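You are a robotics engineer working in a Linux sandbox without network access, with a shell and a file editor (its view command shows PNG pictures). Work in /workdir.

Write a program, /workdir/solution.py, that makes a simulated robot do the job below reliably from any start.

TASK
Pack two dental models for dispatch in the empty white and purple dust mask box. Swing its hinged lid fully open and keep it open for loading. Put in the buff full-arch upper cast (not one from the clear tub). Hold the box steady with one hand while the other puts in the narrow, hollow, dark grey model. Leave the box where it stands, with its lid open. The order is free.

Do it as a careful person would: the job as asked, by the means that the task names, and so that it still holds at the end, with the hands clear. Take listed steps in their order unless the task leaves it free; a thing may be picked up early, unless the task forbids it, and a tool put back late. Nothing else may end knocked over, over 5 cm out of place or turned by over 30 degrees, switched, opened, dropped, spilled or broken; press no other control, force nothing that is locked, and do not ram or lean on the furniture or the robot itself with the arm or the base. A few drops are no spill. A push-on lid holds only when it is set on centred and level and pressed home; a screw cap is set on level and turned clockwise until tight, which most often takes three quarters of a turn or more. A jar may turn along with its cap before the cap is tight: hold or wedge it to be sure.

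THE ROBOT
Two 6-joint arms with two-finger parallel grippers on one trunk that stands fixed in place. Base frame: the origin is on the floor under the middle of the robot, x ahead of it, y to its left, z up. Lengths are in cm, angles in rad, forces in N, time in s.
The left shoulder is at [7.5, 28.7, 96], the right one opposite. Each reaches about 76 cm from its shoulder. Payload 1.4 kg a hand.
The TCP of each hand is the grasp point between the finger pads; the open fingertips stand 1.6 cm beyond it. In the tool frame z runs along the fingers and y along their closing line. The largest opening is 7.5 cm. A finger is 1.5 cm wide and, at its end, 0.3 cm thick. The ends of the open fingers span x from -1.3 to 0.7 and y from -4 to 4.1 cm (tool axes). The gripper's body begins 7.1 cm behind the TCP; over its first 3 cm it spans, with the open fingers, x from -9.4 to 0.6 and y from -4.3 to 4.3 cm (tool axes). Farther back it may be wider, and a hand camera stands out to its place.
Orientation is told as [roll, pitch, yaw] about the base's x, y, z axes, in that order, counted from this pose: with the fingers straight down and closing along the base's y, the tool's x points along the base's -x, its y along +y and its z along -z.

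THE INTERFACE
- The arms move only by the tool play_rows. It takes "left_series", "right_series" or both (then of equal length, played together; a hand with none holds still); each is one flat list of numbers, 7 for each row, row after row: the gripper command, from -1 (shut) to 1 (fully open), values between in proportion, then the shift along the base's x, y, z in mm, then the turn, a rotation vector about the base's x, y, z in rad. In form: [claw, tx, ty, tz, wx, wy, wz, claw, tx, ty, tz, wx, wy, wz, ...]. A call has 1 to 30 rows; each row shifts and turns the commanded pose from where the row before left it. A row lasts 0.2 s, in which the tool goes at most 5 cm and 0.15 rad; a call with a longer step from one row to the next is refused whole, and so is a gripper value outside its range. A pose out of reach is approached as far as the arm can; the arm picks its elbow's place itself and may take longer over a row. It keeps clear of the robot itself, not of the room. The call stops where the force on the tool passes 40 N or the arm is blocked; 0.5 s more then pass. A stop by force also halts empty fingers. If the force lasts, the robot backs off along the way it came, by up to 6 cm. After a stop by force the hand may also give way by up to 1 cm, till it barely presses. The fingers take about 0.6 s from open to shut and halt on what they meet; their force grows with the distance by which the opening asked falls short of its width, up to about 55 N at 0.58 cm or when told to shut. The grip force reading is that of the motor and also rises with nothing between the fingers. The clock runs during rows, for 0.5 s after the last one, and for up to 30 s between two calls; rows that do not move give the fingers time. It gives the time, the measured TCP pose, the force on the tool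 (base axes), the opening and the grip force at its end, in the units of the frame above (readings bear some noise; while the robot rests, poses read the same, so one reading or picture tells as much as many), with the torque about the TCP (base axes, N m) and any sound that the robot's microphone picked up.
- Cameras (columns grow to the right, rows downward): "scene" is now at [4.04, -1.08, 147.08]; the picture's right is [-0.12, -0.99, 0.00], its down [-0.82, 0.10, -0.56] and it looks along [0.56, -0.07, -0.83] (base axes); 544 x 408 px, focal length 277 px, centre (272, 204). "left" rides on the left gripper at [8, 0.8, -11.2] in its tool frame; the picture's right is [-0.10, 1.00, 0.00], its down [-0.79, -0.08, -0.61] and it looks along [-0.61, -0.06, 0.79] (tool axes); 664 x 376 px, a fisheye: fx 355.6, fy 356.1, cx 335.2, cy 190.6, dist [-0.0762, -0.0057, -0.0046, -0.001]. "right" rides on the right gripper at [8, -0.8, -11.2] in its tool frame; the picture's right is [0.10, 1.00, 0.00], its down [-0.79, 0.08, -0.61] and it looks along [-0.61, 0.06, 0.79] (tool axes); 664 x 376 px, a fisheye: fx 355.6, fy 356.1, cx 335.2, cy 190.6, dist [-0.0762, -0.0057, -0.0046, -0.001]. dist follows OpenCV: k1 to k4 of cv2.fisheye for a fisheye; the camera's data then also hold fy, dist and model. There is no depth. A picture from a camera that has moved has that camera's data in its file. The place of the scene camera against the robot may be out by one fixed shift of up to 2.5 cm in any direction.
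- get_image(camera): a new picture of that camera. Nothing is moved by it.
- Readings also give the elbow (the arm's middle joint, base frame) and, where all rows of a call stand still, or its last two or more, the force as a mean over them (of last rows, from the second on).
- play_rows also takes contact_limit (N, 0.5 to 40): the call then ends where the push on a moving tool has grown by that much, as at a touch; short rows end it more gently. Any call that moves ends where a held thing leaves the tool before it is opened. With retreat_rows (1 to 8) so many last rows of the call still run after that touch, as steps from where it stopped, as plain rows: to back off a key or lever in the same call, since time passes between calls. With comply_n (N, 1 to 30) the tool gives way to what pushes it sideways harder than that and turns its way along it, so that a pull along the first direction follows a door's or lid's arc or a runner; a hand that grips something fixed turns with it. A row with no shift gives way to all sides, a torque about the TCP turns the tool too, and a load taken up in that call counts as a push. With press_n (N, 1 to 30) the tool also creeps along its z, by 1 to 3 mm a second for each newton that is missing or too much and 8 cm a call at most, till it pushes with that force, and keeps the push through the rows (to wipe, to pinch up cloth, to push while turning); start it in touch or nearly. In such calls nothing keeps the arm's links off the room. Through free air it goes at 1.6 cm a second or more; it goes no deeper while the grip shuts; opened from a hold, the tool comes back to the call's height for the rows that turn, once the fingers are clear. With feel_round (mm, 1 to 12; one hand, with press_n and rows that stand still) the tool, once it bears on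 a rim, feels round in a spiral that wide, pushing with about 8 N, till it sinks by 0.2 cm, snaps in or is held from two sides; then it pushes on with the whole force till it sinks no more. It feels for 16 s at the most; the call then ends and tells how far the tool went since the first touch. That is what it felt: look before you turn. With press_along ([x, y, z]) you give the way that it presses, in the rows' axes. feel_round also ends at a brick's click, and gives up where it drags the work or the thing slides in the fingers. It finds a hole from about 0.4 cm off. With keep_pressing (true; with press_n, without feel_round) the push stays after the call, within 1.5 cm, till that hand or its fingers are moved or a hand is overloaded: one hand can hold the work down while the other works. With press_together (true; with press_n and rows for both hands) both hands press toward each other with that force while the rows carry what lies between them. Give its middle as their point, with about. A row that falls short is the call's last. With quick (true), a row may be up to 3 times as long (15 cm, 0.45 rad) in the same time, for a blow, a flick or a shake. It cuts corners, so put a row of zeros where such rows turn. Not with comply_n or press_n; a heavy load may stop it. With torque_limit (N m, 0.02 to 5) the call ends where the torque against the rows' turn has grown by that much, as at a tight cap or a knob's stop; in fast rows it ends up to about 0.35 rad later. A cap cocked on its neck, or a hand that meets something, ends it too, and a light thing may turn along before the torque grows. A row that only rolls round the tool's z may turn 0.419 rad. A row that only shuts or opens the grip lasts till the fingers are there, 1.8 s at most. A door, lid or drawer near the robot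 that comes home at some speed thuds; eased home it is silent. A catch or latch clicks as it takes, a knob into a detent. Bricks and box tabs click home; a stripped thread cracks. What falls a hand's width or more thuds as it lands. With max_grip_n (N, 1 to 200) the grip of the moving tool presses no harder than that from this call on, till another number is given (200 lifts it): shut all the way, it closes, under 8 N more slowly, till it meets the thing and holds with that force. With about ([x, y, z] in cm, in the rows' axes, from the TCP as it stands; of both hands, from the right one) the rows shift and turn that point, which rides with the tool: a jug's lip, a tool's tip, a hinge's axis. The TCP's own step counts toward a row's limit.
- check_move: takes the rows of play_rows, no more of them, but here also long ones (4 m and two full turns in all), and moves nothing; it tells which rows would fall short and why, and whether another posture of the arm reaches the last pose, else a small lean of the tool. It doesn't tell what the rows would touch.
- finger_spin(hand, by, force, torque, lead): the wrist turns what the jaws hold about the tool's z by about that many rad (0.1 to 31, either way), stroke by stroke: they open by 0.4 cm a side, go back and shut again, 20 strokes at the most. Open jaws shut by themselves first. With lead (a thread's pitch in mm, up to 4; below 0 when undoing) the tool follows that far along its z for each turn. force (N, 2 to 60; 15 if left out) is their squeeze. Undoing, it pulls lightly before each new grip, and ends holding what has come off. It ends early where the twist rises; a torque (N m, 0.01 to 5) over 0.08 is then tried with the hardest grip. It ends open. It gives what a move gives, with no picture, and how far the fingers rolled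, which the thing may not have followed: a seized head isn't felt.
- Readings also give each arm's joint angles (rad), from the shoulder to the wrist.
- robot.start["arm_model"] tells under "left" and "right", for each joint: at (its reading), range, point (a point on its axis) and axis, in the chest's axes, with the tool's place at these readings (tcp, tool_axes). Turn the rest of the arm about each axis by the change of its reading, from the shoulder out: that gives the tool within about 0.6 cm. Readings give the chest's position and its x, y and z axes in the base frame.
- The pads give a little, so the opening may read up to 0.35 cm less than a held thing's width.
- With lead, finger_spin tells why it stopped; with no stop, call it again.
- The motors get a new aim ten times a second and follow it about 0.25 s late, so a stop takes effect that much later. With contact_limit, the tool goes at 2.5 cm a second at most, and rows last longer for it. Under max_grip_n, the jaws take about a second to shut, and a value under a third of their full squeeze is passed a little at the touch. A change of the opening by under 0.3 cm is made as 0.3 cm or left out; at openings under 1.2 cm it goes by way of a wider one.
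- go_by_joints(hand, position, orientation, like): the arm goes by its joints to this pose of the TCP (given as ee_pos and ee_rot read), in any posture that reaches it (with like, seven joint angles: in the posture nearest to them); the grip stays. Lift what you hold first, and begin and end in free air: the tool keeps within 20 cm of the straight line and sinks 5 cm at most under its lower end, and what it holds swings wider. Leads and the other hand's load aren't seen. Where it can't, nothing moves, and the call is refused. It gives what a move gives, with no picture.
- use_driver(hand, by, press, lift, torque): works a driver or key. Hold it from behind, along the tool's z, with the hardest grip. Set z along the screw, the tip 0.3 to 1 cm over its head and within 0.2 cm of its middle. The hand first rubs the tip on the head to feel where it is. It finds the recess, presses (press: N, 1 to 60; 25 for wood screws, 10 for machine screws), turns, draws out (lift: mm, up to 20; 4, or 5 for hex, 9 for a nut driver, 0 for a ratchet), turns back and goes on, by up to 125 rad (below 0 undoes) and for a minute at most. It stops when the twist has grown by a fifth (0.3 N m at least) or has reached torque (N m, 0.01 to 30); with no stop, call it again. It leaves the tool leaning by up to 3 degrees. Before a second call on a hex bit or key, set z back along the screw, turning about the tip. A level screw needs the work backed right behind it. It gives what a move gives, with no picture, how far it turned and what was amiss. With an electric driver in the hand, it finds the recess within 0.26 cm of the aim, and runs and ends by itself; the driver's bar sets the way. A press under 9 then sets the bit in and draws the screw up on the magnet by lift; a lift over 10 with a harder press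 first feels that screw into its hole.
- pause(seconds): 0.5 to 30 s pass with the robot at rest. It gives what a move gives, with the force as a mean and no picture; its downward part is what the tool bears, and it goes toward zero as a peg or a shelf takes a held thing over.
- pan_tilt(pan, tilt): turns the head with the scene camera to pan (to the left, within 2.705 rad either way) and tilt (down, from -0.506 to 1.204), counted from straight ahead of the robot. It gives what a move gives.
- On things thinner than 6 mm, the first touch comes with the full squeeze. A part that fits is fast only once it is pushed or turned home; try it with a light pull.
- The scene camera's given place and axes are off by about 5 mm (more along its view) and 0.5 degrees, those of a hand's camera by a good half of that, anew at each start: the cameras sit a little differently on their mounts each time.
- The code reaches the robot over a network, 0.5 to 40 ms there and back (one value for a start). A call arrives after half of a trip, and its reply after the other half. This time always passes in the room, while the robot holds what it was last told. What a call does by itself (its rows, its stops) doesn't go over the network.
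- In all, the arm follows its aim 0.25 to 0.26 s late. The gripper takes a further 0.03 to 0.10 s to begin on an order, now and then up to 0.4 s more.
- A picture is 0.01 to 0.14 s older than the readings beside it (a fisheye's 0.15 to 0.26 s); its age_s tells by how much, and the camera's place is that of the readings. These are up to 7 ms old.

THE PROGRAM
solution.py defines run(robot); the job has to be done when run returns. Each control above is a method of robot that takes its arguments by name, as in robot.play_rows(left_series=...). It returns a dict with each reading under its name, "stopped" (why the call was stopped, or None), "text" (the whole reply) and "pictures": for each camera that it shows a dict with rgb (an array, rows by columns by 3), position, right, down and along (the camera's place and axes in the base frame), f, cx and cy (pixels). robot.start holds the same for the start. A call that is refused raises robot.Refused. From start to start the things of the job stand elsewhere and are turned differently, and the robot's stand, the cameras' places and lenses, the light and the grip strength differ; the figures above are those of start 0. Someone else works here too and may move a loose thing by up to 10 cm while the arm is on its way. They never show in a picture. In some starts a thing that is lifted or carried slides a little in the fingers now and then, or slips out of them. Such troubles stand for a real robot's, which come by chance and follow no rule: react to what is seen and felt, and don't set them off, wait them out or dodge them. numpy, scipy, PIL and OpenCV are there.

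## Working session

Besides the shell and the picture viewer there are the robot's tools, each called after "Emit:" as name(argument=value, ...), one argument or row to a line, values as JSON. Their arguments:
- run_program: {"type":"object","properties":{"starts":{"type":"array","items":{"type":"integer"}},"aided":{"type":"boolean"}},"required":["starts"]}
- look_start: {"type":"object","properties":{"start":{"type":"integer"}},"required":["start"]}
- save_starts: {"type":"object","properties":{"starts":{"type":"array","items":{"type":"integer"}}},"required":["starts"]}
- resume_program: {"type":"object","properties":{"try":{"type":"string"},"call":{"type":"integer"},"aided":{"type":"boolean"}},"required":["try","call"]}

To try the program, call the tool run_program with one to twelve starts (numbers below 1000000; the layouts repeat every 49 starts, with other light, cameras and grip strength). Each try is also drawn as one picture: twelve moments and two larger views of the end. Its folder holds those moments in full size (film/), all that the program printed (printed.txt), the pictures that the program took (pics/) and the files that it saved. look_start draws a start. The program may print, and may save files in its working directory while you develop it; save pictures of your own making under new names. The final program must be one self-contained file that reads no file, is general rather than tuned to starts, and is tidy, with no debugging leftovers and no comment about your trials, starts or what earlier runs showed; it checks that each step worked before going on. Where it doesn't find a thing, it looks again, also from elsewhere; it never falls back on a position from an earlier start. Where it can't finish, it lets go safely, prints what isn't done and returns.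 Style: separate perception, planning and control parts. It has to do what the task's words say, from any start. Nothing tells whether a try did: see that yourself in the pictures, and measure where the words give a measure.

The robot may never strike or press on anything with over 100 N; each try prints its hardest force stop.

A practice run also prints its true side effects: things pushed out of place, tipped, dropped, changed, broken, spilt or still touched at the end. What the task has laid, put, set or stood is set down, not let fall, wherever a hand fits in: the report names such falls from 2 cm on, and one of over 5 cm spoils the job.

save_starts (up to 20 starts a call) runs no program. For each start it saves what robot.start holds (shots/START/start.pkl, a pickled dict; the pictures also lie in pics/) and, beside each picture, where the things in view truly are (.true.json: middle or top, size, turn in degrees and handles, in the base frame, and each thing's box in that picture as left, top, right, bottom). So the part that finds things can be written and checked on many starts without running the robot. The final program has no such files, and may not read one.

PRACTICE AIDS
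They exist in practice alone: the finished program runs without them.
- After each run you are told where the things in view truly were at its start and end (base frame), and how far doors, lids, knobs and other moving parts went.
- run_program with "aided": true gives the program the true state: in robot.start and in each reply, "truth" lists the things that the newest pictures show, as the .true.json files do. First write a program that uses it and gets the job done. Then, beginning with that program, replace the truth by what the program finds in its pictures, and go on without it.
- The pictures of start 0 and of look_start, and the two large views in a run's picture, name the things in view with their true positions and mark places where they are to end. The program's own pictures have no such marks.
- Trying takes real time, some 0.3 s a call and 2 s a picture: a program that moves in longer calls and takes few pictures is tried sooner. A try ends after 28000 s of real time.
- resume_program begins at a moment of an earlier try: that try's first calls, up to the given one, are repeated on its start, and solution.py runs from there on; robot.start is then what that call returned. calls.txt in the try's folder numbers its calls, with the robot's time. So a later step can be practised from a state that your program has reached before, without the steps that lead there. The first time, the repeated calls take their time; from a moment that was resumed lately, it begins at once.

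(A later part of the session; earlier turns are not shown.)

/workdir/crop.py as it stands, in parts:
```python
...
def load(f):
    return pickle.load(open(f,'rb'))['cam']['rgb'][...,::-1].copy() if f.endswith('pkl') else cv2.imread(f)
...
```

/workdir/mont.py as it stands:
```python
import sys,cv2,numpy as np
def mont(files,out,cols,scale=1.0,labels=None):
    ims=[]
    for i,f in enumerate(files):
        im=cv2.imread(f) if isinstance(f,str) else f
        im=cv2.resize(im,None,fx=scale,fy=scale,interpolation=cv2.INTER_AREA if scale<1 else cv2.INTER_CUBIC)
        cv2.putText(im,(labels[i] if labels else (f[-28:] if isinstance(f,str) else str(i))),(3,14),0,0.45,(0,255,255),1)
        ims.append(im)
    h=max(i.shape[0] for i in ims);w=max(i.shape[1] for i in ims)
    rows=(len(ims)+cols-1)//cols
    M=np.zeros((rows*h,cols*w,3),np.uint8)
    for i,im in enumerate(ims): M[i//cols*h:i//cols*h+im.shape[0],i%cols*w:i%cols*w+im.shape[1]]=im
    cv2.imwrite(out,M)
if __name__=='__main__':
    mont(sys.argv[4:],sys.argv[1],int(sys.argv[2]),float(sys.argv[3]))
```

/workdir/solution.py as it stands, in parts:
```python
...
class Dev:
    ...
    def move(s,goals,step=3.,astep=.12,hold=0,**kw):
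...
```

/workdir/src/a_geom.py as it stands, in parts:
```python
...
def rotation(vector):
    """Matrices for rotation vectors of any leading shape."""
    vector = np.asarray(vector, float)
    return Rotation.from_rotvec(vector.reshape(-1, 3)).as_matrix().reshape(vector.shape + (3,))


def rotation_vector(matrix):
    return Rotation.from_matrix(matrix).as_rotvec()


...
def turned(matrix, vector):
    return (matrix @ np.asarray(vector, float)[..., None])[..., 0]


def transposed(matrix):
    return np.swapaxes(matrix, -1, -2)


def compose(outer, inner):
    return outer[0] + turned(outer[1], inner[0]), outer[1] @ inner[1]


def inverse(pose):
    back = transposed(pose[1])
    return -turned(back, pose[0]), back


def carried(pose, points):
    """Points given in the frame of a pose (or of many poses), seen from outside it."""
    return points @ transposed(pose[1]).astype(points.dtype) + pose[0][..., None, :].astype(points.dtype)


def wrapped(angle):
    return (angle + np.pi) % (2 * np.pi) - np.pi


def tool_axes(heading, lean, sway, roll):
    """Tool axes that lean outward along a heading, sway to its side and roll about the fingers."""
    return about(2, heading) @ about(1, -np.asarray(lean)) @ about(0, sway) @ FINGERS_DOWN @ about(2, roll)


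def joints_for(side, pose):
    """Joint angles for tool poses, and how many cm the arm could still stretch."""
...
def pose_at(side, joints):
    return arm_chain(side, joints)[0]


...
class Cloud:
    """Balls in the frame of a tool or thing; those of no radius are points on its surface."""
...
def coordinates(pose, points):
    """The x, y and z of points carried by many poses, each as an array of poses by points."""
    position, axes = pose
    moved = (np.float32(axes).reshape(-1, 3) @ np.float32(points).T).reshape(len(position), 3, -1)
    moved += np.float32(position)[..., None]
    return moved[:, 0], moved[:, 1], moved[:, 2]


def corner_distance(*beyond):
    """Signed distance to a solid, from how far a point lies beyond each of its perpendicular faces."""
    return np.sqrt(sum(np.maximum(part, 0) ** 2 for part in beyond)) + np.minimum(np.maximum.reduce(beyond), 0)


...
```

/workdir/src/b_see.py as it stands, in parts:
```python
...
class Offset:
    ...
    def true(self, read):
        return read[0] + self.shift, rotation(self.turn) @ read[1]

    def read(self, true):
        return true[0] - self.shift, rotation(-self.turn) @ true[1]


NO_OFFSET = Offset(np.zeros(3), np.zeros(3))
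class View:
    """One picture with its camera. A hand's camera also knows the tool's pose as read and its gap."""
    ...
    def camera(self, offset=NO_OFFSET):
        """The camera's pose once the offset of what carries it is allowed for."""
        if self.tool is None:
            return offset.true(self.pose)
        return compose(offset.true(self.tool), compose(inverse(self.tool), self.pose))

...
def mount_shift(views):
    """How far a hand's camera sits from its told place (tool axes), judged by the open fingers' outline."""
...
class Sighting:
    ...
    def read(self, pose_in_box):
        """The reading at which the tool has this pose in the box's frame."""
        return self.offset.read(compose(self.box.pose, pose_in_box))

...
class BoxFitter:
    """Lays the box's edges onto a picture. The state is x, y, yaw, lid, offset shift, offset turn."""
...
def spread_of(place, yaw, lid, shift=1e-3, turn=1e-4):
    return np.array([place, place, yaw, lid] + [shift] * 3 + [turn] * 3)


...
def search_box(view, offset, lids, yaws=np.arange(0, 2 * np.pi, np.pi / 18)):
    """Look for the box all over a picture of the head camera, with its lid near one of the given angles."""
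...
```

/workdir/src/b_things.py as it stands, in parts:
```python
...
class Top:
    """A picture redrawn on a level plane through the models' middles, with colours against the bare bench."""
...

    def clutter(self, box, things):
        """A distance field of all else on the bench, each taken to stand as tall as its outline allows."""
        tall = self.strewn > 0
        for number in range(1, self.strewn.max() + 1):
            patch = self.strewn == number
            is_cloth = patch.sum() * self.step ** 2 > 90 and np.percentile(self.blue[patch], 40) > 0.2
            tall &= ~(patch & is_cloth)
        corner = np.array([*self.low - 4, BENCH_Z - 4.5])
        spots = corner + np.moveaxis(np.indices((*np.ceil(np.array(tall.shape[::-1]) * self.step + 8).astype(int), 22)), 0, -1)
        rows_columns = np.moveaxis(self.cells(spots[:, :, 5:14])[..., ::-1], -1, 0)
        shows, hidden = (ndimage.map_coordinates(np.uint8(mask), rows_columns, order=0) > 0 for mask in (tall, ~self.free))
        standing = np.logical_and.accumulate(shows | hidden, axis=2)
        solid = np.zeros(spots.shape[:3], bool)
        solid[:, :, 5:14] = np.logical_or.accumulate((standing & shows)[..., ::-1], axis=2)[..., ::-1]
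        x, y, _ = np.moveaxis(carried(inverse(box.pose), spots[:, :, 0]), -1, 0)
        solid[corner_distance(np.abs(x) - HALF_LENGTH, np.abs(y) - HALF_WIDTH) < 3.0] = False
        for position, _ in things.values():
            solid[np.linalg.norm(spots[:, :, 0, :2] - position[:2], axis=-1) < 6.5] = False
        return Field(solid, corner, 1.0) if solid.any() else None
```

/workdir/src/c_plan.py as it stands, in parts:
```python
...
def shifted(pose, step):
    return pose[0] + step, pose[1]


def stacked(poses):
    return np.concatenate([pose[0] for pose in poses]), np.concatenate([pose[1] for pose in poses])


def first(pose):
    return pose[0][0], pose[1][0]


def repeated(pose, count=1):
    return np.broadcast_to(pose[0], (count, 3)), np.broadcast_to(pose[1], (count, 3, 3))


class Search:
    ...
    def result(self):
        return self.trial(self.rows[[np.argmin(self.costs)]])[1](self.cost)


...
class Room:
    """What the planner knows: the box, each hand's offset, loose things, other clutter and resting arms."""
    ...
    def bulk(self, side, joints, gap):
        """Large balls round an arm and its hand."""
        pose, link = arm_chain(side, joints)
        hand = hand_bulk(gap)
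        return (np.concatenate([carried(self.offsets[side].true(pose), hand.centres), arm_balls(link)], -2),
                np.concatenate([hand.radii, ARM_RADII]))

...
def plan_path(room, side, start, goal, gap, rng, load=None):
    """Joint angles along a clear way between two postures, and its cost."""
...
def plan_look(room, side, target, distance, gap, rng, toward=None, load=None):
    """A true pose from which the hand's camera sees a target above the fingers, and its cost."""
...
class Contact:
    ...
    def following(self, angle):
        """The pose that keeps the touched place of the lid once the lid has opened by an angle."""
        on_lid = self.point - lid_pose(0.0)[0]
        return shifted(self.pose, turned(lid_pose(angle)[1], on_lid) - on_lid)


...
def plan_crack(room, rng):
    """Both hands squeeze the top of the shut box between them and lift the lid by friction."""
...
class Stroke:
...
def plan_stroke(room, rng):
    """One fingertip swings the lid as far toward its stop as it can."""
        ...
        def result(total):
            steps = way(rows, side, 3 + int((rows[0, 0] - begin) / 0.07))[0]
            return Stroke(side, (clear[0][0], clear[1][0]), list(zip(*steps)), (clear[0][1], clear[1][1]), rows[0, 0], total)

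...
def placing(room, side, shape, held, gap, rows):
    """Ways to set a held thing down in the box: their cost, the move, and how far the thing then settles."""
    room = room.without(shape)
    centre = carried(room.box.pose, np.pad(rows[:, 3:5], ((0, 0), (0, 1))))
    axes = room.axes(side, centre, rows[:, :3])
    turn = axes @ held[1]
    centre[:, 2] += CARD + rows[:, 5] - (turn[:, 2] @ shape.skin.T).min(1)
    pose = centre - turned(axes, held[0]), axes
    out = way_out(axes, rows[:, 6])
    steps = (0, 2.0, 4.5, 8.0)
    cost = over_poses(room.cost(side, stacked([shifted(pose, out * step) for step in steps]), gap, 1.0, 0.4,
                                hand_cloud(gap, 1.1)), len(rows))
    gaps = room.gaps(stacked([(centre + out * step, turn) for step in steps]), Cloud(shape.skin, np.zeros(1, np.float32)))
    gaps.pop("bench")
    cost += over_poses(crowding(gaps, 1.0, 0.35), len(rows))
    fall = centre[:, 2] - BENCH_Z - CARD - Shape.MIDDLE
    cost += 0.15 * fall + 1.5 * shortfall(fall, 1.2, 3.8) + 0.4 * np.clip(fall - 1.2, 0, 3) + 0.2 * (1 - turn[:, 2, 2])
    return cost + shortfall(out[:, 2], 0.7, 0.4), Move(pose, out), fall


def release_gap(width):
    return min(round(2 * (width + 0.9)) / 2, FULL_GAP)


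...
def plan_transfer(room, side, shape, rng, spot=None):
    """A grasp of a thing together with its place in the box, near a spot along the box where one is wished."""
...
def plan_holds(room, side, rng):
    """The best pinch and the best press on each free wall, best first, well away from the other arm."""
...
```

View /workdir/v/a.png

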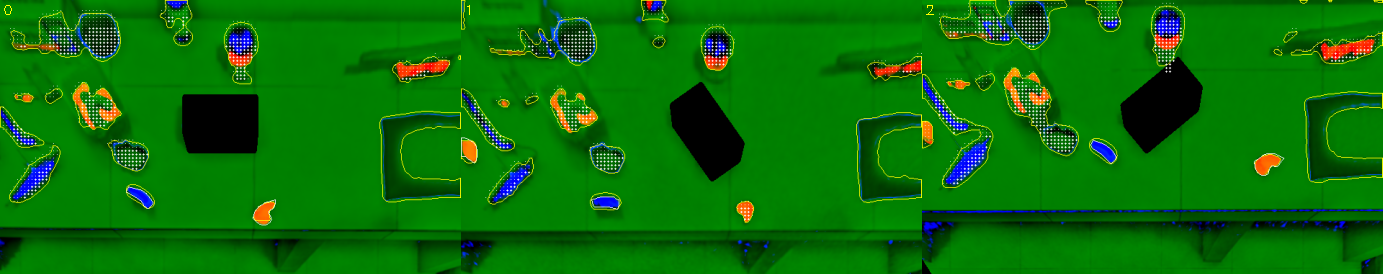

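```bash
cd /workdir; cat > src/d_control.py <<'E'

# =====================================================================================
# Control: the arms follow ways in joint space, each joint led by its friction
# =====================================================================================

JOINT_FRICTION = np.radians([0.17, 0.76, 0.38, 0.29, 0.39, 0.29])
ROWS_PER_CALL = 30


class Setback(Exception):
    """A step did not work out."""


def tip_of(pose):
    return pose[0] + turned(pose[1], TIP)


def turn_between(first_axes, second_axes):
    return rotation_vector(second_axes @ transposed(first_axes))


class Arm:
    """What one arm was last told, and how its joints trail that."""

    def __init__(self, side, pose):
        self.side, self.aim, self.claw = side, pose, 1.0
        self.heading, self.sag = np.zeros(6), np.zeros(6)

    def rows(self, way):
        """One row for each posture of a way after its first."""
        rows = []
        for before, joints in zip(way, way[1:]):
            self.heading = np.where(np.abs(joints - before) > 5e-4, np.sign(joints - before), self.heading)
            pose = pose_at(self.side, joints + self.sag + JOINT_FRICTION * self.heading)
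            rows.append(np.concatenate([10 * (pose[0] - self.aim[0]), turn_between(self.aim[1], pose[1])]))
            self.aim = pose
        return np.array(rows)

    def learn(self, joints):
        """Take note of where a free motion came to rest."""
        lead = wrapped(joints_for(self.side, self.aim)[0] - joints)
        self.sag = np.clip(lead - JOINT_FRICTION * self.heading, -0.06, 0.06)


class Body:
    """The robot's arms, grippers and cameras."""

    def __init__(self, robot):
        self.robot, self.reading = robot, robot.start
        self.arms = {side: Arm(side, self.pose(side)) for side in SIDES}

    def pose(self, side):
        return (np.array(self.reading[f"{side}_ee_pos"], float),
                Rotation.from_euler("xyz", self.reading[f"{side}_ee_rot"]).as_matrix() @ FINGERS_DOWN)

    def joints(self, side):
        return np.delete(np.array(self.reading[f"{side}_joint angles"], float), 2)

    def gap(self, side):
        return float(self.reading[f"{side}_finger_gap"])

    def picture(self, camera):
        return self.robot.get_image(camera=camera)["pictures"][camera]

    def turn_head(self, pan, tilt):
        self.reading = self.robot.pan_tilt(pan=pan, tilt=tilt)

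    def _play(self, rows, **options):
        """Play rows of the hands together, splitting any that is too long."""
        longest = np.max([np.maximum(np.linalg.norm(part[:, :3], axis=1) / 48, np.linalg.norm(part[:, 3:], axis=1) / 0.145)
                          for part in rows.values()], 0)
        pieces = np.maximum(np.ceil(longest), 1).astype(int)
        series = {side: np.insert((part / pieces[:, None]).repeat(pieces, 0), 0, self.arms[side].claw, axis=1)
                  for side, part in rows.items()}
        for begin in range(0, pieces.sum(), ROWS_PER_CALL):
            call = {f"{side}_series": part[begin:begin + ROWS_PER_CALL].ravel().tolist() for side, part in series.items()}
            self.reading = self.robot.play_rows(**call, **options)
            if self.reading["stopped"]:
                for side in rows:
                    self.arms[side].aim = self.pose(side)
                    self.arms[side].heading, self.arms[side].sag = np.zeros(6), np.zeros(6)
                raise Setback(f"a move was stopped: {self.reading['stopped']}")

    def follow(self, ways, pace=3.5, free=True):
        """Move along ways given as equally many postures for each side, at a pace in cm a row, gently at both ends."""
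        knots = np.arange(len(next(iter(ways.values()))))
        fine = np.linspace(0, knots[-1], 40 * knots[-1] + 1)

        def postures(side, at):
            return np.stack([np.interp(at, knots, column) for column in np.array(ways[side]).T], 1)

        travel = np.zeros(len(fine) - 1)
        for side in ways:
            place, axes = pose_at(side, postures(side, fine))
            travel = np.max([travel, np.linalg.norm(np.diff(place, axis=0), axis=1),
                             28 * np.linalg.norm(turn_between(axes[:-1], axes[1:]), axis=1)], 0)
        done = np.cumsum(travel)
        effort = np.concatenate([[0], np.cumsum(travel / np.minimum(pace, 0.6 + 0.3 * np.minimum(done, done[-1] - done)) + 1e-9)])
        at = np.interp(np.linspace(0, effort[-1], int(effort[-1]) + 2), effort, fine)
        self._play({side: self.arms[side].rows(postures(side, np.append(at, at[-1]))) for side in ways})
        for side in ways if free else ():
            self.arms[side].learn(self.joints(side))

    def settle(self, goals, within=0.15):
        """Nudge free arms until their fingertips read as at the goal postures."""
        for _ in range(3):
            ways = {side: [self.joints(side), goal] for side, goal in goals.items()
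                    if np.linalg.norm(tip_of(pose_at(side, goal)) - tip_of(self.pose(side))) > within}
            if ways:
                self.follow(ways)

    def set_gap(self, gaps, force=200, rows=2):
        """Open or shut fingers to these gaps, pressing no harder than force."""
        for side, gap in gaps.items():
            self.arms[side].claw = 2 * gap / FULL_GAP - 1
        self._play({side: np.zeros((rows, 6)) for side in gaps}, max_grip_n=force)
E
cat > src/e_job.py <<'E'

# =====================================================================================
# The job
# =====================================================================================

PARK = {side: joints_for(side, (np.array([20.0, 48 * sign, 105]), tool_axes(0.9 * sign, 0.2, 0, 0)))[0]
        for side, sign in zip(SIDES, (1, -1))}
HEAD_AIMS = ((0.0, 0.85), (0.3, 0.75), (-0.3, 0.95))
GRIP_FORCE = {CAST: 30, MODEL: 22}
OPEN_ENOUGH = LID_STOP - np.radians(5)


class Job:
    def __init__(self, robot):
        self.body = Body(robot)
        self.rng = np.random.default_rng(0)
        self.box, self.clutter, self.things = None, None, {}
        self.offsets = dict.fromkeys(SIDES, NO_OFFSET)
        self.head_offset = NO_OFFSET
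        self.mounts = dict.fromkeys(SIDES, np.zeros(3))
        self.gaps = dict.fromkeys(SIDES, FULL_GAP)
        self.loads = dict.fromkeys(SIDES)
        self.holding = None
        self.to_do = ["open the lid", f"put in the {CAST.name}", f"put in the {MODEL.name}"]

    # ------------------------------------------------------------ moving

    def room(self):
        return Room(self.box, dict(self.offsets), dict(self.things), self.clutter,
                    {side: (self.body.joints(side), self.gaps[side]) for side in SIDES})

    def joints(self, side, pose):
        return joints_for(side, self.offsets[side].read(pose))[0]

    def true_pose(self, side):
        return self.offsets[side].true(self.body.pose(side))

    def on_box(self, pose):
        return compose(self.box.pose, pose)

    def travel(self, side, goal):
        """Take an arm to a posture by a clear way."""
        start = self.body.joints(side)
        if np.abs(goal - start).max() > 0.02:
            way, cost = plan_path(self.room(), side, start, goal, self.gaps[side], self.rng, self.loads[side])
            if cost > 15:
                raise Setback(f"no clear way for the {side} arm")
            self.body.follow({side: way})

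    def glide(self, goals, pace=1.0, within=0.15):
        """Take hands straight to true poses; with no tolerance they are taken to be touching something."""
        ways = {}
        for side, goal in goals.items():
            here = self.true_pose(side)
            shares = np.linspace(0, 1, 5)[:, None]
            ways[side] = self.joints(side, (here[0] + shares * (goal[0] - here[0]),
                                            rotation(shares * turn_between(here[1], goal[1])) @ here[1]))
            ways[side][0] = self.body.joints(side)
        self.body.follow(ways, pace, free=within is not None)
        if within is not None:
            self.body.settle({side: way[-1] for side, way in ways.items()}, within)

    def open_to(self, gaps):
        gaps = {side: gap for side, gap in gaps.items() if gap != self.gaps[side]}
        if gaps:
            self.body.set_gap(gaps)
            self.gaps.update(gaps)

    def park(self, sides=SIDES):
        for side in sorted(sides, key=lambda side: -self.body.pose(side)[0][2]):
            self.travel(side, PARK[side])

    def go_look(self, side, target, distance, toward=None):
        pose, _ = plan_look(self.room(), side, target, distance, self.gaps[side], self.rng, toward, self.loads[side])
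        self.travel(side, self.joints(side, pose))

    # ------------------------------------------------------------ looking

    def view(self, side):
        return View(self.body.picture(side), self.body.pose(side), self.body.gap(side), self.mounts[side])

    def top(self, view, offset, sides, low, high, step):
        room = self.room()
        return Top(view, offset, self.box, [room.bulk(side, *room.arms[side]) for side in sides], low, high, step)

    def map_bench(self, view, shapes):
        """Find these things and the clutter in a picture of the head camera."""
        top = self.top(view, self.head_offset, SIDES, (22, -62), (98, 66), 0.2)
        for shape in shapes:
            self.things.pop(shape, None)
            find = top.best_find(shape, self.box)
            if find:
                self.things[shape] = find.pose
        self.clutter = top.clutter(self.box, self.things)

    def find_box(self):
        """Find the box with the head camera, then measure it and each hand's offset with the hands' cameras."""
        self.body.follow({side: [self.body.joints(side), PARK[side]] for side in SIDES})
        for aim in HEAD_AIMS:
            self.body.turn_head(*aim)
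            overview = View(self.body.picture("scene"))
            sighting = search_box(overview, NO_OFFSET, [0.0])
            if sighting:
                break
        else:
            raise Setback("the box is not to be seen")
        self.box = replace(sighting.box, lid=0.0)
        self.map_bench(overview, (CAST, MODEL))
        views = {}
        for side in SIDES:
            self.go_look(side, self.box.middle, 25)
            picture = self.body.picture(side)
            self.mounts[side] = mount_shift([View(picture, self.body.pose(side), self.body.gap(side))])
            views[side] = View(picture, self.body.pose(side), self.body.gap(side), self.mounts[side])
        self.box, self.offsets = align_hands(views, self.box)
        self.head_offset = BoxFitter(overview).fit(self.box, NO_OFFSET, spread_of(0.01, 0.03, 0.002, 1.3, 0.006)).offset
        self.map_bench(overview, (CAST, MODEL))

    def sight_box(self, side, place=0.02, lids=None):
        """Refit the box and a hand's offset to that hand's picture; place is how far the box may have moved."""
        fitter = BoxFitter(self.view(side))
        spread = spread_of(place, place / 8, 0.15 if lids else 0.01, 0.3, 0.012)
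        sightings = [fitter.fit(replace(self.box, lid=lid), self.offsets[side], spread, 1)
                     for lid in lids or [self.box.lid]]
        sighting = max(sightings, key=lambda sighting: sighting.support * sighting.share)
        good = sighting.share > 0.45 and sighting.support > 30
        if good:
            self.box = replace(sighting.box, lid=float(np.clip(sighting.box.lid, 0, LID_STOP)))
            self.offsets[side] = sighting.offset
        return good

    def measure_lid(self, side, lids):
        """Look at the whole box from a distance, if need be from other places too."""
        for looker, distance in ((side, 28), (OTHER[side], 28), (side, 35)):
            self.go_look(looker, self.box.middle + 3 * UP, distance)
            if self.sight_box(looker, 0.8, lids):
                return
        raise Setback("the box was lost from sight")

    def sight_thing(self, side, shape, reach):
        """Look for a thing within reach of where it is thought to be."""
        middle = self.things[shape][0][:2]
        top = self.top(self.view(side), self.offsets[side], [OTHER[side]], middle - 20, middle + 20, 0.12)
        finds = [find for find in top.finds(shape) if find.fit > 0.68 and np.linalg.norm(find.pose[0][:2] - middle) < reach]
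        if finds:
            self.things[shape] = finds[0].pose
        return bool(finds)

    # ------------------------------------------------------------ the lid

    def crack_lid(self, squeeze):
        """Lift the shut lid a little way between the shut fingers of both hands."""
        crack = plan_crack(self.room(), self.rng)
        contacts = crack.contacts

        def poses(advance, angle=0.0, away=0.0):
            return {side: self.on_box(shifted(contact.following(angle), advance * contact.press + away * contact.away))
                    for side, contact in contacts.items()}

        self.open_to(dict.fromkeys(SIDES, 0.0))
        for side in SIDES:
            self.travel(side, self.joints(side, poses(-1.2, away=0.8)[side]))
            self.sight_box(side)
        self.glide(poses(-1.2, away=0.2))
        self.glide(poses(-0.6), within=0.3)
        advance = -0.6
        while advance < 1.6:
            before, advance = poses(advance), advance + 0.3
            self.body.follow({side: self.joints(side, stacked([repeated(before[side]), repeated(pose)]))
                              for side, pose in poses(advance).items()}, free=False)
            held_back = sum((tip_of(pose) - tip_of(self.true_pose(side))) @ self.box.pose[1] @ contacts[side].press
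                            for side, pose in poses(advance).items())
            if held_back > squeeze:
                break
        steps = [poses(advance, angle) for angle in np.linspace(0, crack.angle, 7)]
        steps.append(poses(-1.2, crack.angle, 0.8))
        self.body.follow({side: [self.joints(side, step[side]) for step in steps] for side in SIDES}, 0.5)
        self.box = replace(self.box, lid=crack.angle)
        self.measure_lid("left", [0.0, crack.angle / 2, crack.angle])

    def swing_lid(self):
        """Push the lid from below toward its stop."""
        stroke = plan_stroke(self.room(), self.rng)
        side, begin = stroke.side, self.box.lid
        self.park([OTHER[side]])
        self.open_to({side: 0.0})
        self.go_look(side, self.box.middle + 3 * UP, 24, self.on_box(stroke.entry)[1])
        self.sight_box(side, 0.1, [begin])
        self.travel(side, self.joints(side, self.on_box(stroke.entry)))
        way = [self.joints(side, self.on_box(pose)) for pose in stroke.poses + [stroke.leave]]
        self.body.follow({side: [self.body.joints(side)] + way[:-1]}, 0.8)
        self.body.settle({side: way[-2]}, 0.4)
        self.body.follow({side: [self.body.joints(side), way[-1]]})
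        end = min(stroke.angle, LID_STOP)
        self.box = replace(self.box, lid=end)
        self.measure_lid(side, list(np.linspace(begin, end, 2 + int((end - begin) / 0.35))))

    def open_lid(self):
        squeeze = 0.9
        for _ in range(9):
            if self.box.lid > OPEN_ENOUGH:
                return
            if self.box.lid < 0.2:
                self.crack_lid(squeeze)
                squeeze = min(squeeze + 0.3, 1.8)
            else:
                self.swing_lid()
        raise Setback("the lid does not open fully")

    # ------------------------------------------------------------ the models

    def pick(self, side, shape, spot):
        """Take a thing from the bench, and give the plan by which it was taken."""
        self.open_to({side: FULL_GAP})
        self.go_look(side, self.things[shape][0], 22)
        if not self.sight_thing(side, shape, 16):
            raise Setback(f"the {shape.name} is not where it was")
        self.open_to({side: shape.gap})
        for _ in range(4):
            transfer = plan_transfer(self.room(), side, shape, self.rng, spot)
            planned = self.things[shape]

            def pose(step):
                return compose(self.things[shape], shifted(transfer.pick.pose, step * transfer.pick.out))

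            self.travel(side, self.joints(side, pose(4.5)))
            if not self.sight_thing(side, shape, 16):
                raise Setback(f"the {shape.name} is not where it was")
            if np.abs(carried(self.things[shape], shape.skin) - carried(planned, shape.skin)).max() < 1.2:
                break
        self.glide({side: pose(3.0)})
        self.glide({side: pose(0.0)})
        self.body.set_gap({side: 0.0}, GRIP_FORCE[shape], 3)
        self.gaps[side] = release_gap(transfer.width)
        lifted = shifted(pose(0.0), 4.5 * UP)
        if self.body.gap(side) > 0.5:
            self.glide({side: lifted}, within=9)
        if self.body.gap(side) < 0.5:
            self.gaps[side] = 0.0
            raise Setback(f"the {shape.name} is not in the fingers")
        del self.things[shape]
        self.loads[side] = carried(transfer.held, shape.skin)
        return transfer

    def place(self, side, shape, transfer):
        """Set a held thing down in the box and draw the fingers out."""
        def pose(step):
            return self.on_box(shifted(transfer.place.pose, step * transfer.place.out))

        self.travel(side, self.joints(side, pose(8.0)))
        self.sight_box(side, 0.2)
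        self.glide({side: pose(6.0)})
        self.glide({side: pose(0.0)}, within=0.4)
        self.body.set_gap({side: self.gaps[side]})
        self.loads[side] = None
        position, axes = compose(pose(0.0), transfer.held)
        self.glide({side: pose(8.0)}, within=9)
        self.things[shape] = position - UP * transfer.fall, axes

    def steady(self, side):
        """Pinch a wall of the box, or press on its rim."""
        hold = plan_holds(self.room(), side, self.rng)[0]

        def pose(step):
            return self.on_box(shifted(hold.move.pose, step * hold.move.out))

        self.open_to({side: hold.gap})
        self.travel(side, self.joints(side, pose(4.0)))
        self.sight_box(side, 0.2)
        self.glide({side: pose(3.0)})
        if hold.gap:
            self.glide({side: pose(0.0)})
            self.body.set_gap({side: 0.0}, 7, 3)
        else:
            self.glide({side: pose(-0.8)}, within=None)
        self.holding = side, hold

    def let_go(self):
        side, hold = self.holding
        self.holding = None
        if hold.gap:
            self.body.set_gap({side: hold.gap})
        self.glide({side: self.on_box(shifted(hold.move.pose, 4 * hold.move.out))}, within=9)

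    def run(self):
        self.find_box()
        self.open_lid()
        self.park(["left"])
        self.place("right", CAST, self.pick("right", CAST, None))
        self.steady("right")
        self.place("left", MODEL, self.pick("left", MODEL, None))
        self.let_go()
        self.park()


def run(robot):
    Job(robot).run()
E
cat >> src/b_see.py <<'E'


def align_hands(views, box):
    """The box, either way round, and each hand's offset that fit both hands' pictures best."""
    fitters = {side: BoxFitter(view) for side, view in views.items()}
    results = []
    for turn in (0.0, np.pi):
        guess = replace(box, yaw=wrapped(box.yaw + turn))
        alone = {side: fitter.fit(guess, NO_OFFSET, spread_of(1.4, 0.05, 0.002, 0.6, 0.045), 3)
                 for side, fitter in fitters.items()}
        weights = [sighting.support ** 2 + 1 for sighting in alone.values()]
        guess = Box(*np.average([(s.box.x, s.box.y, s.box.yaw) for s in alone.values()], 0, weights))
        both = {side: fitter.fit(guess, alone[side].offset, spread_of(0.01, 0.001, 0.002, 0.8, 0.04), 3)
                for side, fitter in fitters.items()}
        merit = sum(sighting.support * sighting.share for sighting in both.values())
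        results.append((merit, guess, {side: sighting.offset for side, sighting in both.items()}))
    return max(results, key=lambda result: result[0])[1:]
E
python - <<'E'
s=open('src/b_things.py').read()
s=s.replace('''    def clutter(self, box, things):''','''    def best_find(self, shape, box):
        """The likeliest find in a picture of the whole bench: one that fits, stands alone and is near the box."""
        def merit(find):
            remote = max(np.linalg.norm(find.pose[0] - box.middle) - 35, 0)
            return find.fit + 0.6 * self.alone(shape, find) - 0.025 * remote

        find = max(self.finds(shape), key=merit, default=None)
        return find if find and merit(find) > 1.0 else None

    def clutter(self, box, things):''')
open('src/b_things.py','w').write(s)
s=open('src/c_plan.py').read()
s=s.replace('''    gaps.pop("bench")
''','''    gaps.pop("bench")
    x, y, z = coordinates(compose(inverse(room.box.pose), skin), shape.skin)
    gaps["walls"] = corner_distance(np.minimum(HALF_LENGTH - np.abs(x), HALF_WIDTH - np.abs(y)) - CARD, z - RIM)
''').replace('''    gaps = room.gaps(stacked([(centre + out * step, turn) for step in steps]), Cloud(shape.skin, np.zeros(1, np.float32)))
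''','''    skin = stacked([(centre + out * step, turn) for step in steps])
    gaps = room.gaps(skin, Cloud(shape.skin, np.zeros(1, np.float32)))
''')
open('src/c_plan.py','w').write(s)
E
cat > dev/hooks.py <<'E'

# ---- dev hooks
import pickle,time,traceback
np.set_printoptions(precision=2,suppress=True,linewidth=200)
LOG=open('log.txt','w');G={'n':0,'truth':{},'calls':0,'job':None}
def log(*a):
    print(f"[{G['calls']}]",*a,file=LOG);LOG.flush()
def _truth(o):
    for t in o.get('truth') or []: G['truth'][t['name']]=t
class _Robot:
    def __init__(s,r): s.r=r;s.start=r.start;s.Refused=r.Refused;_truth(r.start)
    def __getattr__(s,n):
        def f(**k):
            o=getattr(s.r,n)(**k);G['calls']+=1;_truth(o)
            ex=[l for l in o.get('text','').split('\n') if l and not l.startswith(('time','left','right','chest','head','truth'))]
            if n=='play_rows' and (ex or o['stopped']): log('  NOTE',str(ex)[:300],o['stopped'])
            if n=='get_image':
                G['n']+=1;c=k['camera'];j=G['job']
                pickle.dump(dict(cam=o['pictures'][c],name=c,read={k:v for k,v in j.body.reading.items() if k not in('pictures','truth')},truth=dict(G['truth']),
                  box=None if j.box is None else (j.box.x,j.box.y,j.box.yaw,j.box.lid),off={h:(o.shift,o.turn) for h,o in dict(j.offsets,scene=j.head_offset).items()},mounts=j.mounts,things={k.name:v for k,v in j.things.items()}),open(f"snap{G['n']:02d}_{c}.pkl",'wb'))
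            return o
        return f
def tb():
    b=G['truth'].get('dust mask box');l=G['truth'].get('dust mask box lid')
    return f"TRUE {b['centre'][:2]} {b['yaw']} t{b['tilt']} lid {l['now']}" if b and l else ''
def fb(b): return f"box {b.x:.1f} {b.y:.1f} {np.degrees(b.yaw):.0f} lid {np.degrees(b.lid):.0f}"
def fo(o): return f"{o.shift}{np.degrees(o.turn).round(1)}"
def wrap(owner,name,after):
    old=getattr(owner,name) if owner else globals()[name]
    def new(*a,**k):
        t=time.time();r=old(*a,**k);m=after(r,*a,**k)
        if m: log(name,m,f'({time.time()-t:.0f}s)')
        return r
    setattr(owner,name,new) if owner else globals().__setitem__(name,new)
_fit=BoxFitter.fit
def fit(s,*a,**k):
    r=_fit(s,*a,**k);G.setdefault('fits',[]).append(r);return r
BoxFitter.fit=fit
def lastfits():
    F=G.pop('fits',[]);F=sorted(F,key=lambda s:-s.support*s.share)[:2];return ' '.join(f'<{f.support:.0f} {f.share:.2f} d{f.doubt:.2f} l{np.degrees(f.box.lid):.0f}>' for f in F)
def tt(shape):
    t=G['truth'].get({CAST:'buff upper cast',MODEL:'hollow printed model'}[shape]);return f"TRUE {t['centre']} {t['yaw']} t{t['tilt']}" if t else ''
def fp(p): return f"{p[0].round(1)} {np.degrees(np.arctan2(p[1][1,0],p[1][0,0])):.0f} up{p[1][2,2]:.1f}"
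wrap(Job,'find_box',lambda r,j:f"{fb(j.box)} {tb()} L{fo(j.offsets['left'])} R{fo(j.offsets['right'])} H{j.head_offset.shift} {lastfits()} "+' '.join(fp(p) for p in j.things.values()))
wrap(Job,'sight_box',lambda r,j,side,*a,**k:f"#{G['n']} {side[0]} {r} {fb(j.box)} {tb()} {fo(j.offsets[side])} {lastfits()}")
wrap(Job,'sight_thing',lambda r,j,side,shape,*a:f"#{G['n']} {side[0]} {r} {fp(j.things[shape])} {tt(shape)}")
wrap(None,'plan_path',lambda r,room,side,*a:r[1]>1 and f"{side[0]} cost {r[1]:.1f}")
wrap(None,'plan_look',lambda r,room,side,*a:r[1]>3 and f"{side[0]} cost {r[1]:.1f}")
wrap(None,'plan_crack',lambda c,*a:f"{c.cost:.2f} ang {np.degrees(c.angle):.0f} "+' '.join(f"{k.point[:2].round(1)} b{np.degrees(np.arcsin(k.away[2])):.0f}" for k in c.contacts.values()))
wrap(None,'plan_stroke',lambda c,*a:f"{c.side[0]} {c.cost:.2f} ->{np.degrees(c.angle):.0f}")
for n in('plan_transfer','plan_place'): wrap(None,n,lambda c,room,side,shape,*a,**k:f"{side[0]} {shape.name} {c.cost:.2f} fall {c.fall:.1f} at {fp(compose(c.place.pose,c.held))}")
wrap(None,'plan_holds',lambda H,*a:' '.join(f"{'pinch' if h.gap else 'press'} {h.cost:.1f} {h.move.pose[0][:2].round()}" for h in H[:3]))
wrap(Body,'set_gap',lambda r,b,gaps,force=200,*a:force<100 and ' '.join(f"{h[0]} gap {b.gap(h)} F {b.reading[h+'_grasp_force']}" for h in gaps))
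def _ferr(r,b,ways,pace=0,free=True):
    E={h:tip_of(b.pose(h))-tip_of(pose_at(h,w[-1])) for h,w in ways.items()}
    if VERBOSE or not free or max(np.linalg.norm(e) for e in E.values())>1.0: return ' '.join(f"{h[0]} {e}" for h,e in E.items())
wrap(Body,'follow',_ferr)
VERBOSE=False
_init=Job.__init__
def init(s,r): _init(s,r);G['job']=s
Job.__init__=init
_run=run
def run(robot):
    try: _run(_Robot(robot))
    except Exception:
        log(traceback.format_exc());print(traceback.format_exc()[-600:])
    log('END',G['job'].body.reading['time'])
E
cat > build.py <<'E'
import sys,glob
s=''.join(open(f).read() for f in sorted(glob.glob('/workdir/src/[a-e]*.py')))
for f in sys.argv[1:]: s+=open(f'/workdir/dev/{f}.py').read()
open('/workdir/solution.py','w').write(s);compile(s,'s','exec');print(len(s.split('\n')),'lines')
E
echo "VERBOSE=True" > dev/verb.py; python build.py hooks verb; sed -i 's/\[a-c\]\*/[a-e]*/' lib.py; python -c "
from lib import *
S=pickle.load(open('runs/011_start5/snap02_left_box.pkl','rb'))['read']
for h in SIDES: print(pose_at(h,np.delete(S[h+'_joint angles'],2))[0]-S[h+'_ee_pos'])"
```

```text
1961 lines
[ 0.04 -0.05  0.07]
[-0.02 -0.   -0.01]
```

Emit:
run_program(
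  starts=[1,7],
  aided=true,
)

```text
start 1: the program ran to its end; ended at 230 s after 110 calls; force stops 0; side effects: mask box top is still touched; picture: runs/012_start1/film.png
truly, at the start (base frame, cm): dust mask box lid middle [61.9, -0.2, 80.9], turned to -0.0 degrees (shut 0.0, open 110.0); buff upper cast middle [37.8, -6.8, 75.4], turned -133.0 degrees; dust mask box middle [61.9, -0.2, 77.4], turned -90.0 degrees; hollow printed model middle [56.9, 14.9, 75.4], turned -53.0 degrees; microfibre cloth middle [50.2, -47.2, 74.3], its own corners [[37.8, -36.4, 74.3], [39.3, -58.8, 74.4], [61.9, -57.5, 74.3], [60.4, -35.1, 74.4]], 100% lying open; sponge middle [38.0, -75.0, 75.6]; small base former middle [49.2, 33.8, 75.6], turned -90.0 degrees
truly, at the end (base frame, cm): dust mask box lid middle [69.2, 0.1, 85.1], turned to 110.0 degrees (shut 0.0, open 110.0); buff upper cast middle [63.6, -1.9, 75.8], turned -150.0 degrees; dust mask box middle [62.9, -0.1, 77.4], turned -88.0 degrees; hollow printed model middle [56.9, 14.9, 75.4], turned -53.0 degrees; separator bottle cap middle [83.5, 20.0, 86.6], turned -90.0 degrees; pumice jar lid middle [74.0, 4.0, 81.1], turned -90.0 degrees; separator bottle middle [83.5, 20.0, 80.5], turned -90.0 degrees; pumice jar middle [74.0, 4.0, 77.7], turned -90.0 degrees; clear tub middle [60.3, 41.6, 77.4], turned -147.0 degrees; small base former middle [49.2, 33.8, 75.6], turned -90.0 degrees; bench brush middle [73.0, -40.0, 77.9], turned -80.0 degrees; microfibre cloth middle [50.2, -47.2, 74.3], its own corners [[37.8, -36.4, 74.3], [39.3, -58.8, 74.4], [61.9, -57.5, 74.3], [60.4, -35.1, 74.4]], 100% lying open; face mask box lid middle [82.7, 57.4, 82.4], turned to -0.0 degrees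 (shut 0.0, open 110.0)
truly, parts that move: dust mask box lid turns from 0 (shut) to 110 (open) degrees: -0 at the start, -0 to 110 on the way, 110 at the end; collet ring turns from 0 (shut) to 60 (open) degrees: 0 at the start, 0 to 0 on the way, 0 at the end; face mask box lid turns from 0 (shut) to 110 (open) degrees: -0 at the start, -0 to -0 on the way, -0 at the end
Traceback (most recent call last):
  File "solution.py", line 1956, in run
    try: _run(_Robot(robot))
         ~~~~^^^^^^^^^^^^^^^
  File "solution.py", line 1892, in run
    Job(robot).run()
    ~~~~~~~~~~~~~~^^
  File "solution.py", line 1886, in run
    self.place("left", MODEL, self.pick("left", MODEL, None))
                              ~~~~~~~~~^^^^^^^^^^^^^^^^^^^^^
  File "solution.py", line 1812, in pick
    raise Setback(f"the {shape.name} is not where it was")
<run_path>.Setback: the dark model is not where it was

start 7: the program ran to its end; ended at 232 s after 94 calls; force stops 0; side effects: mask box top is still touched; picture: runs/012_start7/film.png
truly, at the start (base frame, cm): dust mask box lid middle [55.9, -1.0, 80.9], turned to -0.0 degrees (shut 0.0, open 110.0); buff upper cast middle [47.0, -28.9, 75.4], turned 163.0 degrees; dust mask box middle [55.9, -1.0, 77.4], turned -110.0 degrees; hollow printed model middle [66.6, 15.6, 75.4], turned 144.0 degrees; small base former middle [59.2, 28.7, 75.6], turned -90.0 degrees
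truly, at the end (base frame, cm): dust mask box lid middle [62.0, -2.1, 85.4], turned to 110.0 degrees (shut 0.0, open 110.0); buff upper cast middle [56.6, -1.5, 76.1], turned -160.0 degrees; dust mask box middle [56.1, -0.1, 77.8], turned -106.0 degrees; hollow printed model middle [66.6, 15.6, 75.4], turned 144.0 degrees; pumice jar middle [84.0, -1.0, 77.7], turned -90.0 degrees; pumice jar lid middle [84.0, -1.0, 81.1], turned -90.0 degrees; small base former middle [59.2, 28.7, 75.6], turned -90.0 degrees; microfibre cloth middle [60.2, -52.2, 74.3], its own corners [[47.8, -41.5, 74.3], [49.2, -63.8, 74.4], [71.9, -62.5, 74.3], [70.4, -40.2, 74.4]], 100% lying open; yellow cast scrap middle [69.5, 32.4, 77.8], turned -130.0 degrees; yellow upper cast middle [68.5, 33.3, 75.7], turned 33.0 degrees
truly, parts that move: dust mask box lid turns from 0 (shut) to 110 (open) degrees: -0 at the start, -0 to 110 on the way, 110 at the end
Traceback (most recent call last):
  File "solution.py", line 1956, in run
    try: _run(_Robot(robot))
         ~~~~^^^^^^^^^^^^^^^
  File "solution.py", line 1892, in run
    Job(robot).run()
    ~~~~~~~~~~~~~~^^
  File "solution.py", line 1886, in run
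    self.place("left", MODEL, self.pick("left", MODEL, None))
                              ~~~~~~~~~^^^^^^^^^^^^^^^^^^^^^
  File "solution.py", line 1810, in pick
    self.go_look(side, self.things[shape][0], 22)
                       ~~~~~~~~~~~^^^^^^^
KeyError: <<run_path>.Shape object at 0x7f3575481a90>
```

```bash
cd /workdir && ls && wc -l src/*.py && cat runs/012_start1/log.txt | tail -80
```

```text
build.py
carve.py
crop.py
dev
fits.pkl
fr.py
grid.py
hulls.pkl
kin0.py
lib.py
loft.py
loft_c.pkl
loft_m.pkl
mont.py
mounts.pkl
pics
pu.py
runs
shots
snapm.py
solution.py
src
start0
t_fing.py
t_fit.py
t_m.py
t_mount.py
t_p2.py
t_plan.py
t_th.py
tab.py
tex0.py
v
  345 src/a_geom.py
  414 src/b_see.py
  169 src/b_things.py
  551 src/c_plan.py
  116 src/d_control.py
  297 src/e_job.py
 1892 total
[43] follow l [-0.08  0.66 -0.41] r [ 0.31 -0.57 -0.04] (1s)
[44] follow l [-0.09 -0.14 -0.5 ] r [ 0.09  0.18 -0.11] (4s)
[46] follow l [0.01 0.26 0.1 ] (6s)
[47] sight_box #9 l True box 62.3 0.0 -89 lid 2 TRUE [62.3, 0.0] -89.0 t0 lid 3.4 [ 0.07  0.13 -0.5 ][-0.7  1.7  1.7] <181 0.92 d0.19 l2> <177 0.89 d0.19 l3> (1s)
[47] plan_crack 0.00 ang 42 [-9.2 -2.3] b18 [ 9.2 -2. ] b17 (5s)
[48] follow l [-0.12 -0.14  0.07] (8s)
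[49] sight_box #10 l True box 62.3 0.0 -89 lid 3 TRUE [62.3, 0.0] -89.0 t0 lid 3.4 [-0.08  0.15 -0.38][-0.7  2.   2. ] <149 0.79 d0.20 l3> (1s)
[50] follow r [ 0.04 -0.04  0.15] (2s)
[51] sight_box #11 r True box 62.3 0.0 -89 lid 3 TRUE [62.3, 0.0] -89.0 t0 lid 3.4 [-0.09 -0.03 -0.15][-0.4  1.3 -0.5] <145 0.86 d0.09 l3> (1s)
[52] follow l [-0.08 -0.03  0.11] r [ 0.23 -0.14  0.15] (1s)
[53] follow r [-0.15  0.1  -0.18] (1s)
[54] follow r [ 0.   -0.29 -0.03] (1s)
[55] follow r [-0.13  0.06 -0.25] (1s)
[56] follow l [ 0.02 -0.05  0.09] r [ 0.14 -0.01  0.23] (1s)
[57] follow l [-0.06  0.02 -0.14] r [0.05 0.04 0.17] (1s)
[58] follow l [-0.17  0.04 -0.19] r [ 0.07 -0.01  0.03] (1s)
[59] follow l [-0.07 -0.01 -0.19] r [0.08 0.   0.07] (1s)
[60] follow l [ 0.08 -0.02 -0.09] r [0.08 0.02 0.14] (1s)
[61] follow l [ 0.06  0.12 -0.11] r [ 0.14 -0.08  0.23] (1s)
[62] follow l [ 0.04  0.39 -0.16] r [ 0.17 -0.36  0.17] (1s)
[63] follow l [ 0.04  0.64 -0.29] r [ 0.24 -0.67  0.03] (1s)
[64] follow l [-0.04  0.95 -0.41] r [ 0.31 -0.94 -0.03] (1s)
[65] follow l [-0.11 -0.06 -0.41] r [-0.1   0.1  -0.19] (5s)
[66] follow l [ 0.08 -0.02  0.22] (4s)
[67] sight_box #12 l True box 62.8 0.0 -87 lid 26 TRUE [63.0, 0.0] -88.0 t0 lid 25.8 [-0.16  0.14 -0.38][-0.8  2.2  1.9] <176 0.86 d0.21 l26> <175 0.84 d0.21 l26> (1s)
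[67] plan_stroke l 0.00 ->113 (2s)
[68] follow r [-0.1   0.04  0.21] (6s)
[70] follow l [0.17 0.03 0.36] (6s)
[71] sight_box #13 l True box 62.8 0.0 -87 lid 27 TRUE [63.0, 0.0] -88.0 t0 lid 25.8 [ 0.01  0.33 -0.35][-0.8  1.9  1.9] <134 0.62 d0.23 l27> (1s)
[72] follow l [-0.09 -0.02 -0.34] (3s)
[73] follow l [-0.17 -0.12  0.1 ] (5s)
[74] follow l [-0.    0.17 -0.69] (1s)
[75] follow l [ 0.11 -0.17  0.61] (5s)
[76] sight_box #14 l True box 63.1 0.2 -87 lid 107 TRUE [63.0, 0.0] -88.0 t0 lid 110.0 [-0.03  0.31 -0.34][-0.8  1.9  1.8] <172 0.63 d0.18 l107> <167 0.62 d0.18 l109> (2s)
[77] follow l [ 0.02 -0.11  0.01] (5s)
[79] follow r [-0.21 -0.03 -0.46] (4s)
[80] sight_thing #15 r True [37.6 -6.8 75.3] -130 up1.0 TRUE [37.8, -6.8, 75.4] -133.0 t0 (1s)
[80] plan_transfer r buff cast 0.23 fall 1.2 at [1.5 1.2 2.6] -63 up1.0 (4s)
[81] follow r [ 0.03 -0.13 -0.05] (6s)
[82] sight_thing #16 r True [37.9 -6.3 75.3] -135 up1.0 TRUE [37.8, -6.8, 75.4] -133.0 t0 (1s)
[83] follow r [ 0.06 -0.01  0.06] (1s)
[84] follow r [-0.1   0.06  0.05] (1s)
[85] set_gap r gap 5.12 F 27.3 (2s)
[86] follow r [ 0.18 -0.15  0.05] (2s)
[87] follow r [-0.25  0.21 -0.12] (6s)
[88] sight_box #17 r True box 63.1 0.2 -88 lid 107 TRUE [63.0, 0.0] -88.0 t0 lid 110.0 [-0.11 -0.05 -0.4 ][-0.5  0.9 -0.4] <98 0.61 d0.12 l107> (1s)
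[89] follow r [0.22 0.04 0.24] (2s)
[90] follow r [-0.44  0.02 -0.46] (1s)
[91] follow r [0.76 0.09 1.02] (1s)
[92] follow r [-0.71 -0.19 -1.2 ] (2s)
[93] follow r [0.45 0.01 0.91] (3s)
[94] follow r [-0.15  0.01 -0.39] (2s)
[95] follow r [-0.1  -0.06 -0.24] (2s)
[97] follow r [0.24 0.15 0.43] (2s)
[97] plan_holds pinch 0.1 [9. 0.] pinch 0.3 [ 4. -5.] pinch 1.4 [-9.  2.] (2s)
[99] follow r [ 0.04 -0.06  0.13] (3s)
[100] sight_box #18 r True box 63.0 0.2 -88 lid 107 TRUE [62.9, 0.0] -88.0 t0 lid 110.0 [ 0.15 -0.06 -0.48][-0.1  0.5 -0.5] <157 0.65 d0.07 l107> (1s)
[101] follow r [0.29 0.09 0.54] (1s)
[102] follow r [-0.2  -0.11 -0.29] (1s)
[103] follow r [ 0.07 -0.05  0.04] (1s)
[104] follow r [-0.18  0.21  0.07] (1s)
[105] follow r [ 0.   -0.12  0.04] (1s)
[106] set_gap r gap 0.27 F 10.6 (3s)
[109] follow l [-0.04  0.25 -0.05] (14s)
[110] sight_thing #19 l False [80.3  3.7 75.3] 18 up1.0 TRUE [56.9, 14.9, 75.4] -53.0 t0 (1s)
[110] Traceback (most recent call last):
  File "solution.py", line 1956, in run
    try: _run(_Robot(robot))
         ~~~~^^^^^^^^^^^^^^^
  File "solution.py", line 1892, in run
    Job(robot).run()
    ~~~~~~~~~~~~~~^^
  File "solution.py", line 1886, in run
    self.place("left", MODEL, self.pick("left", MODEL, None))
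                              ~~~~~~~~~^^^^^^^^^^^^^^^^^^^^^
  File "solution.py", line 1812, in pick
    raise Setback(f"the {shape.name} is not where it was")
<run_path>.Setback: the dark model is not where it was

[110] END 230.2
```

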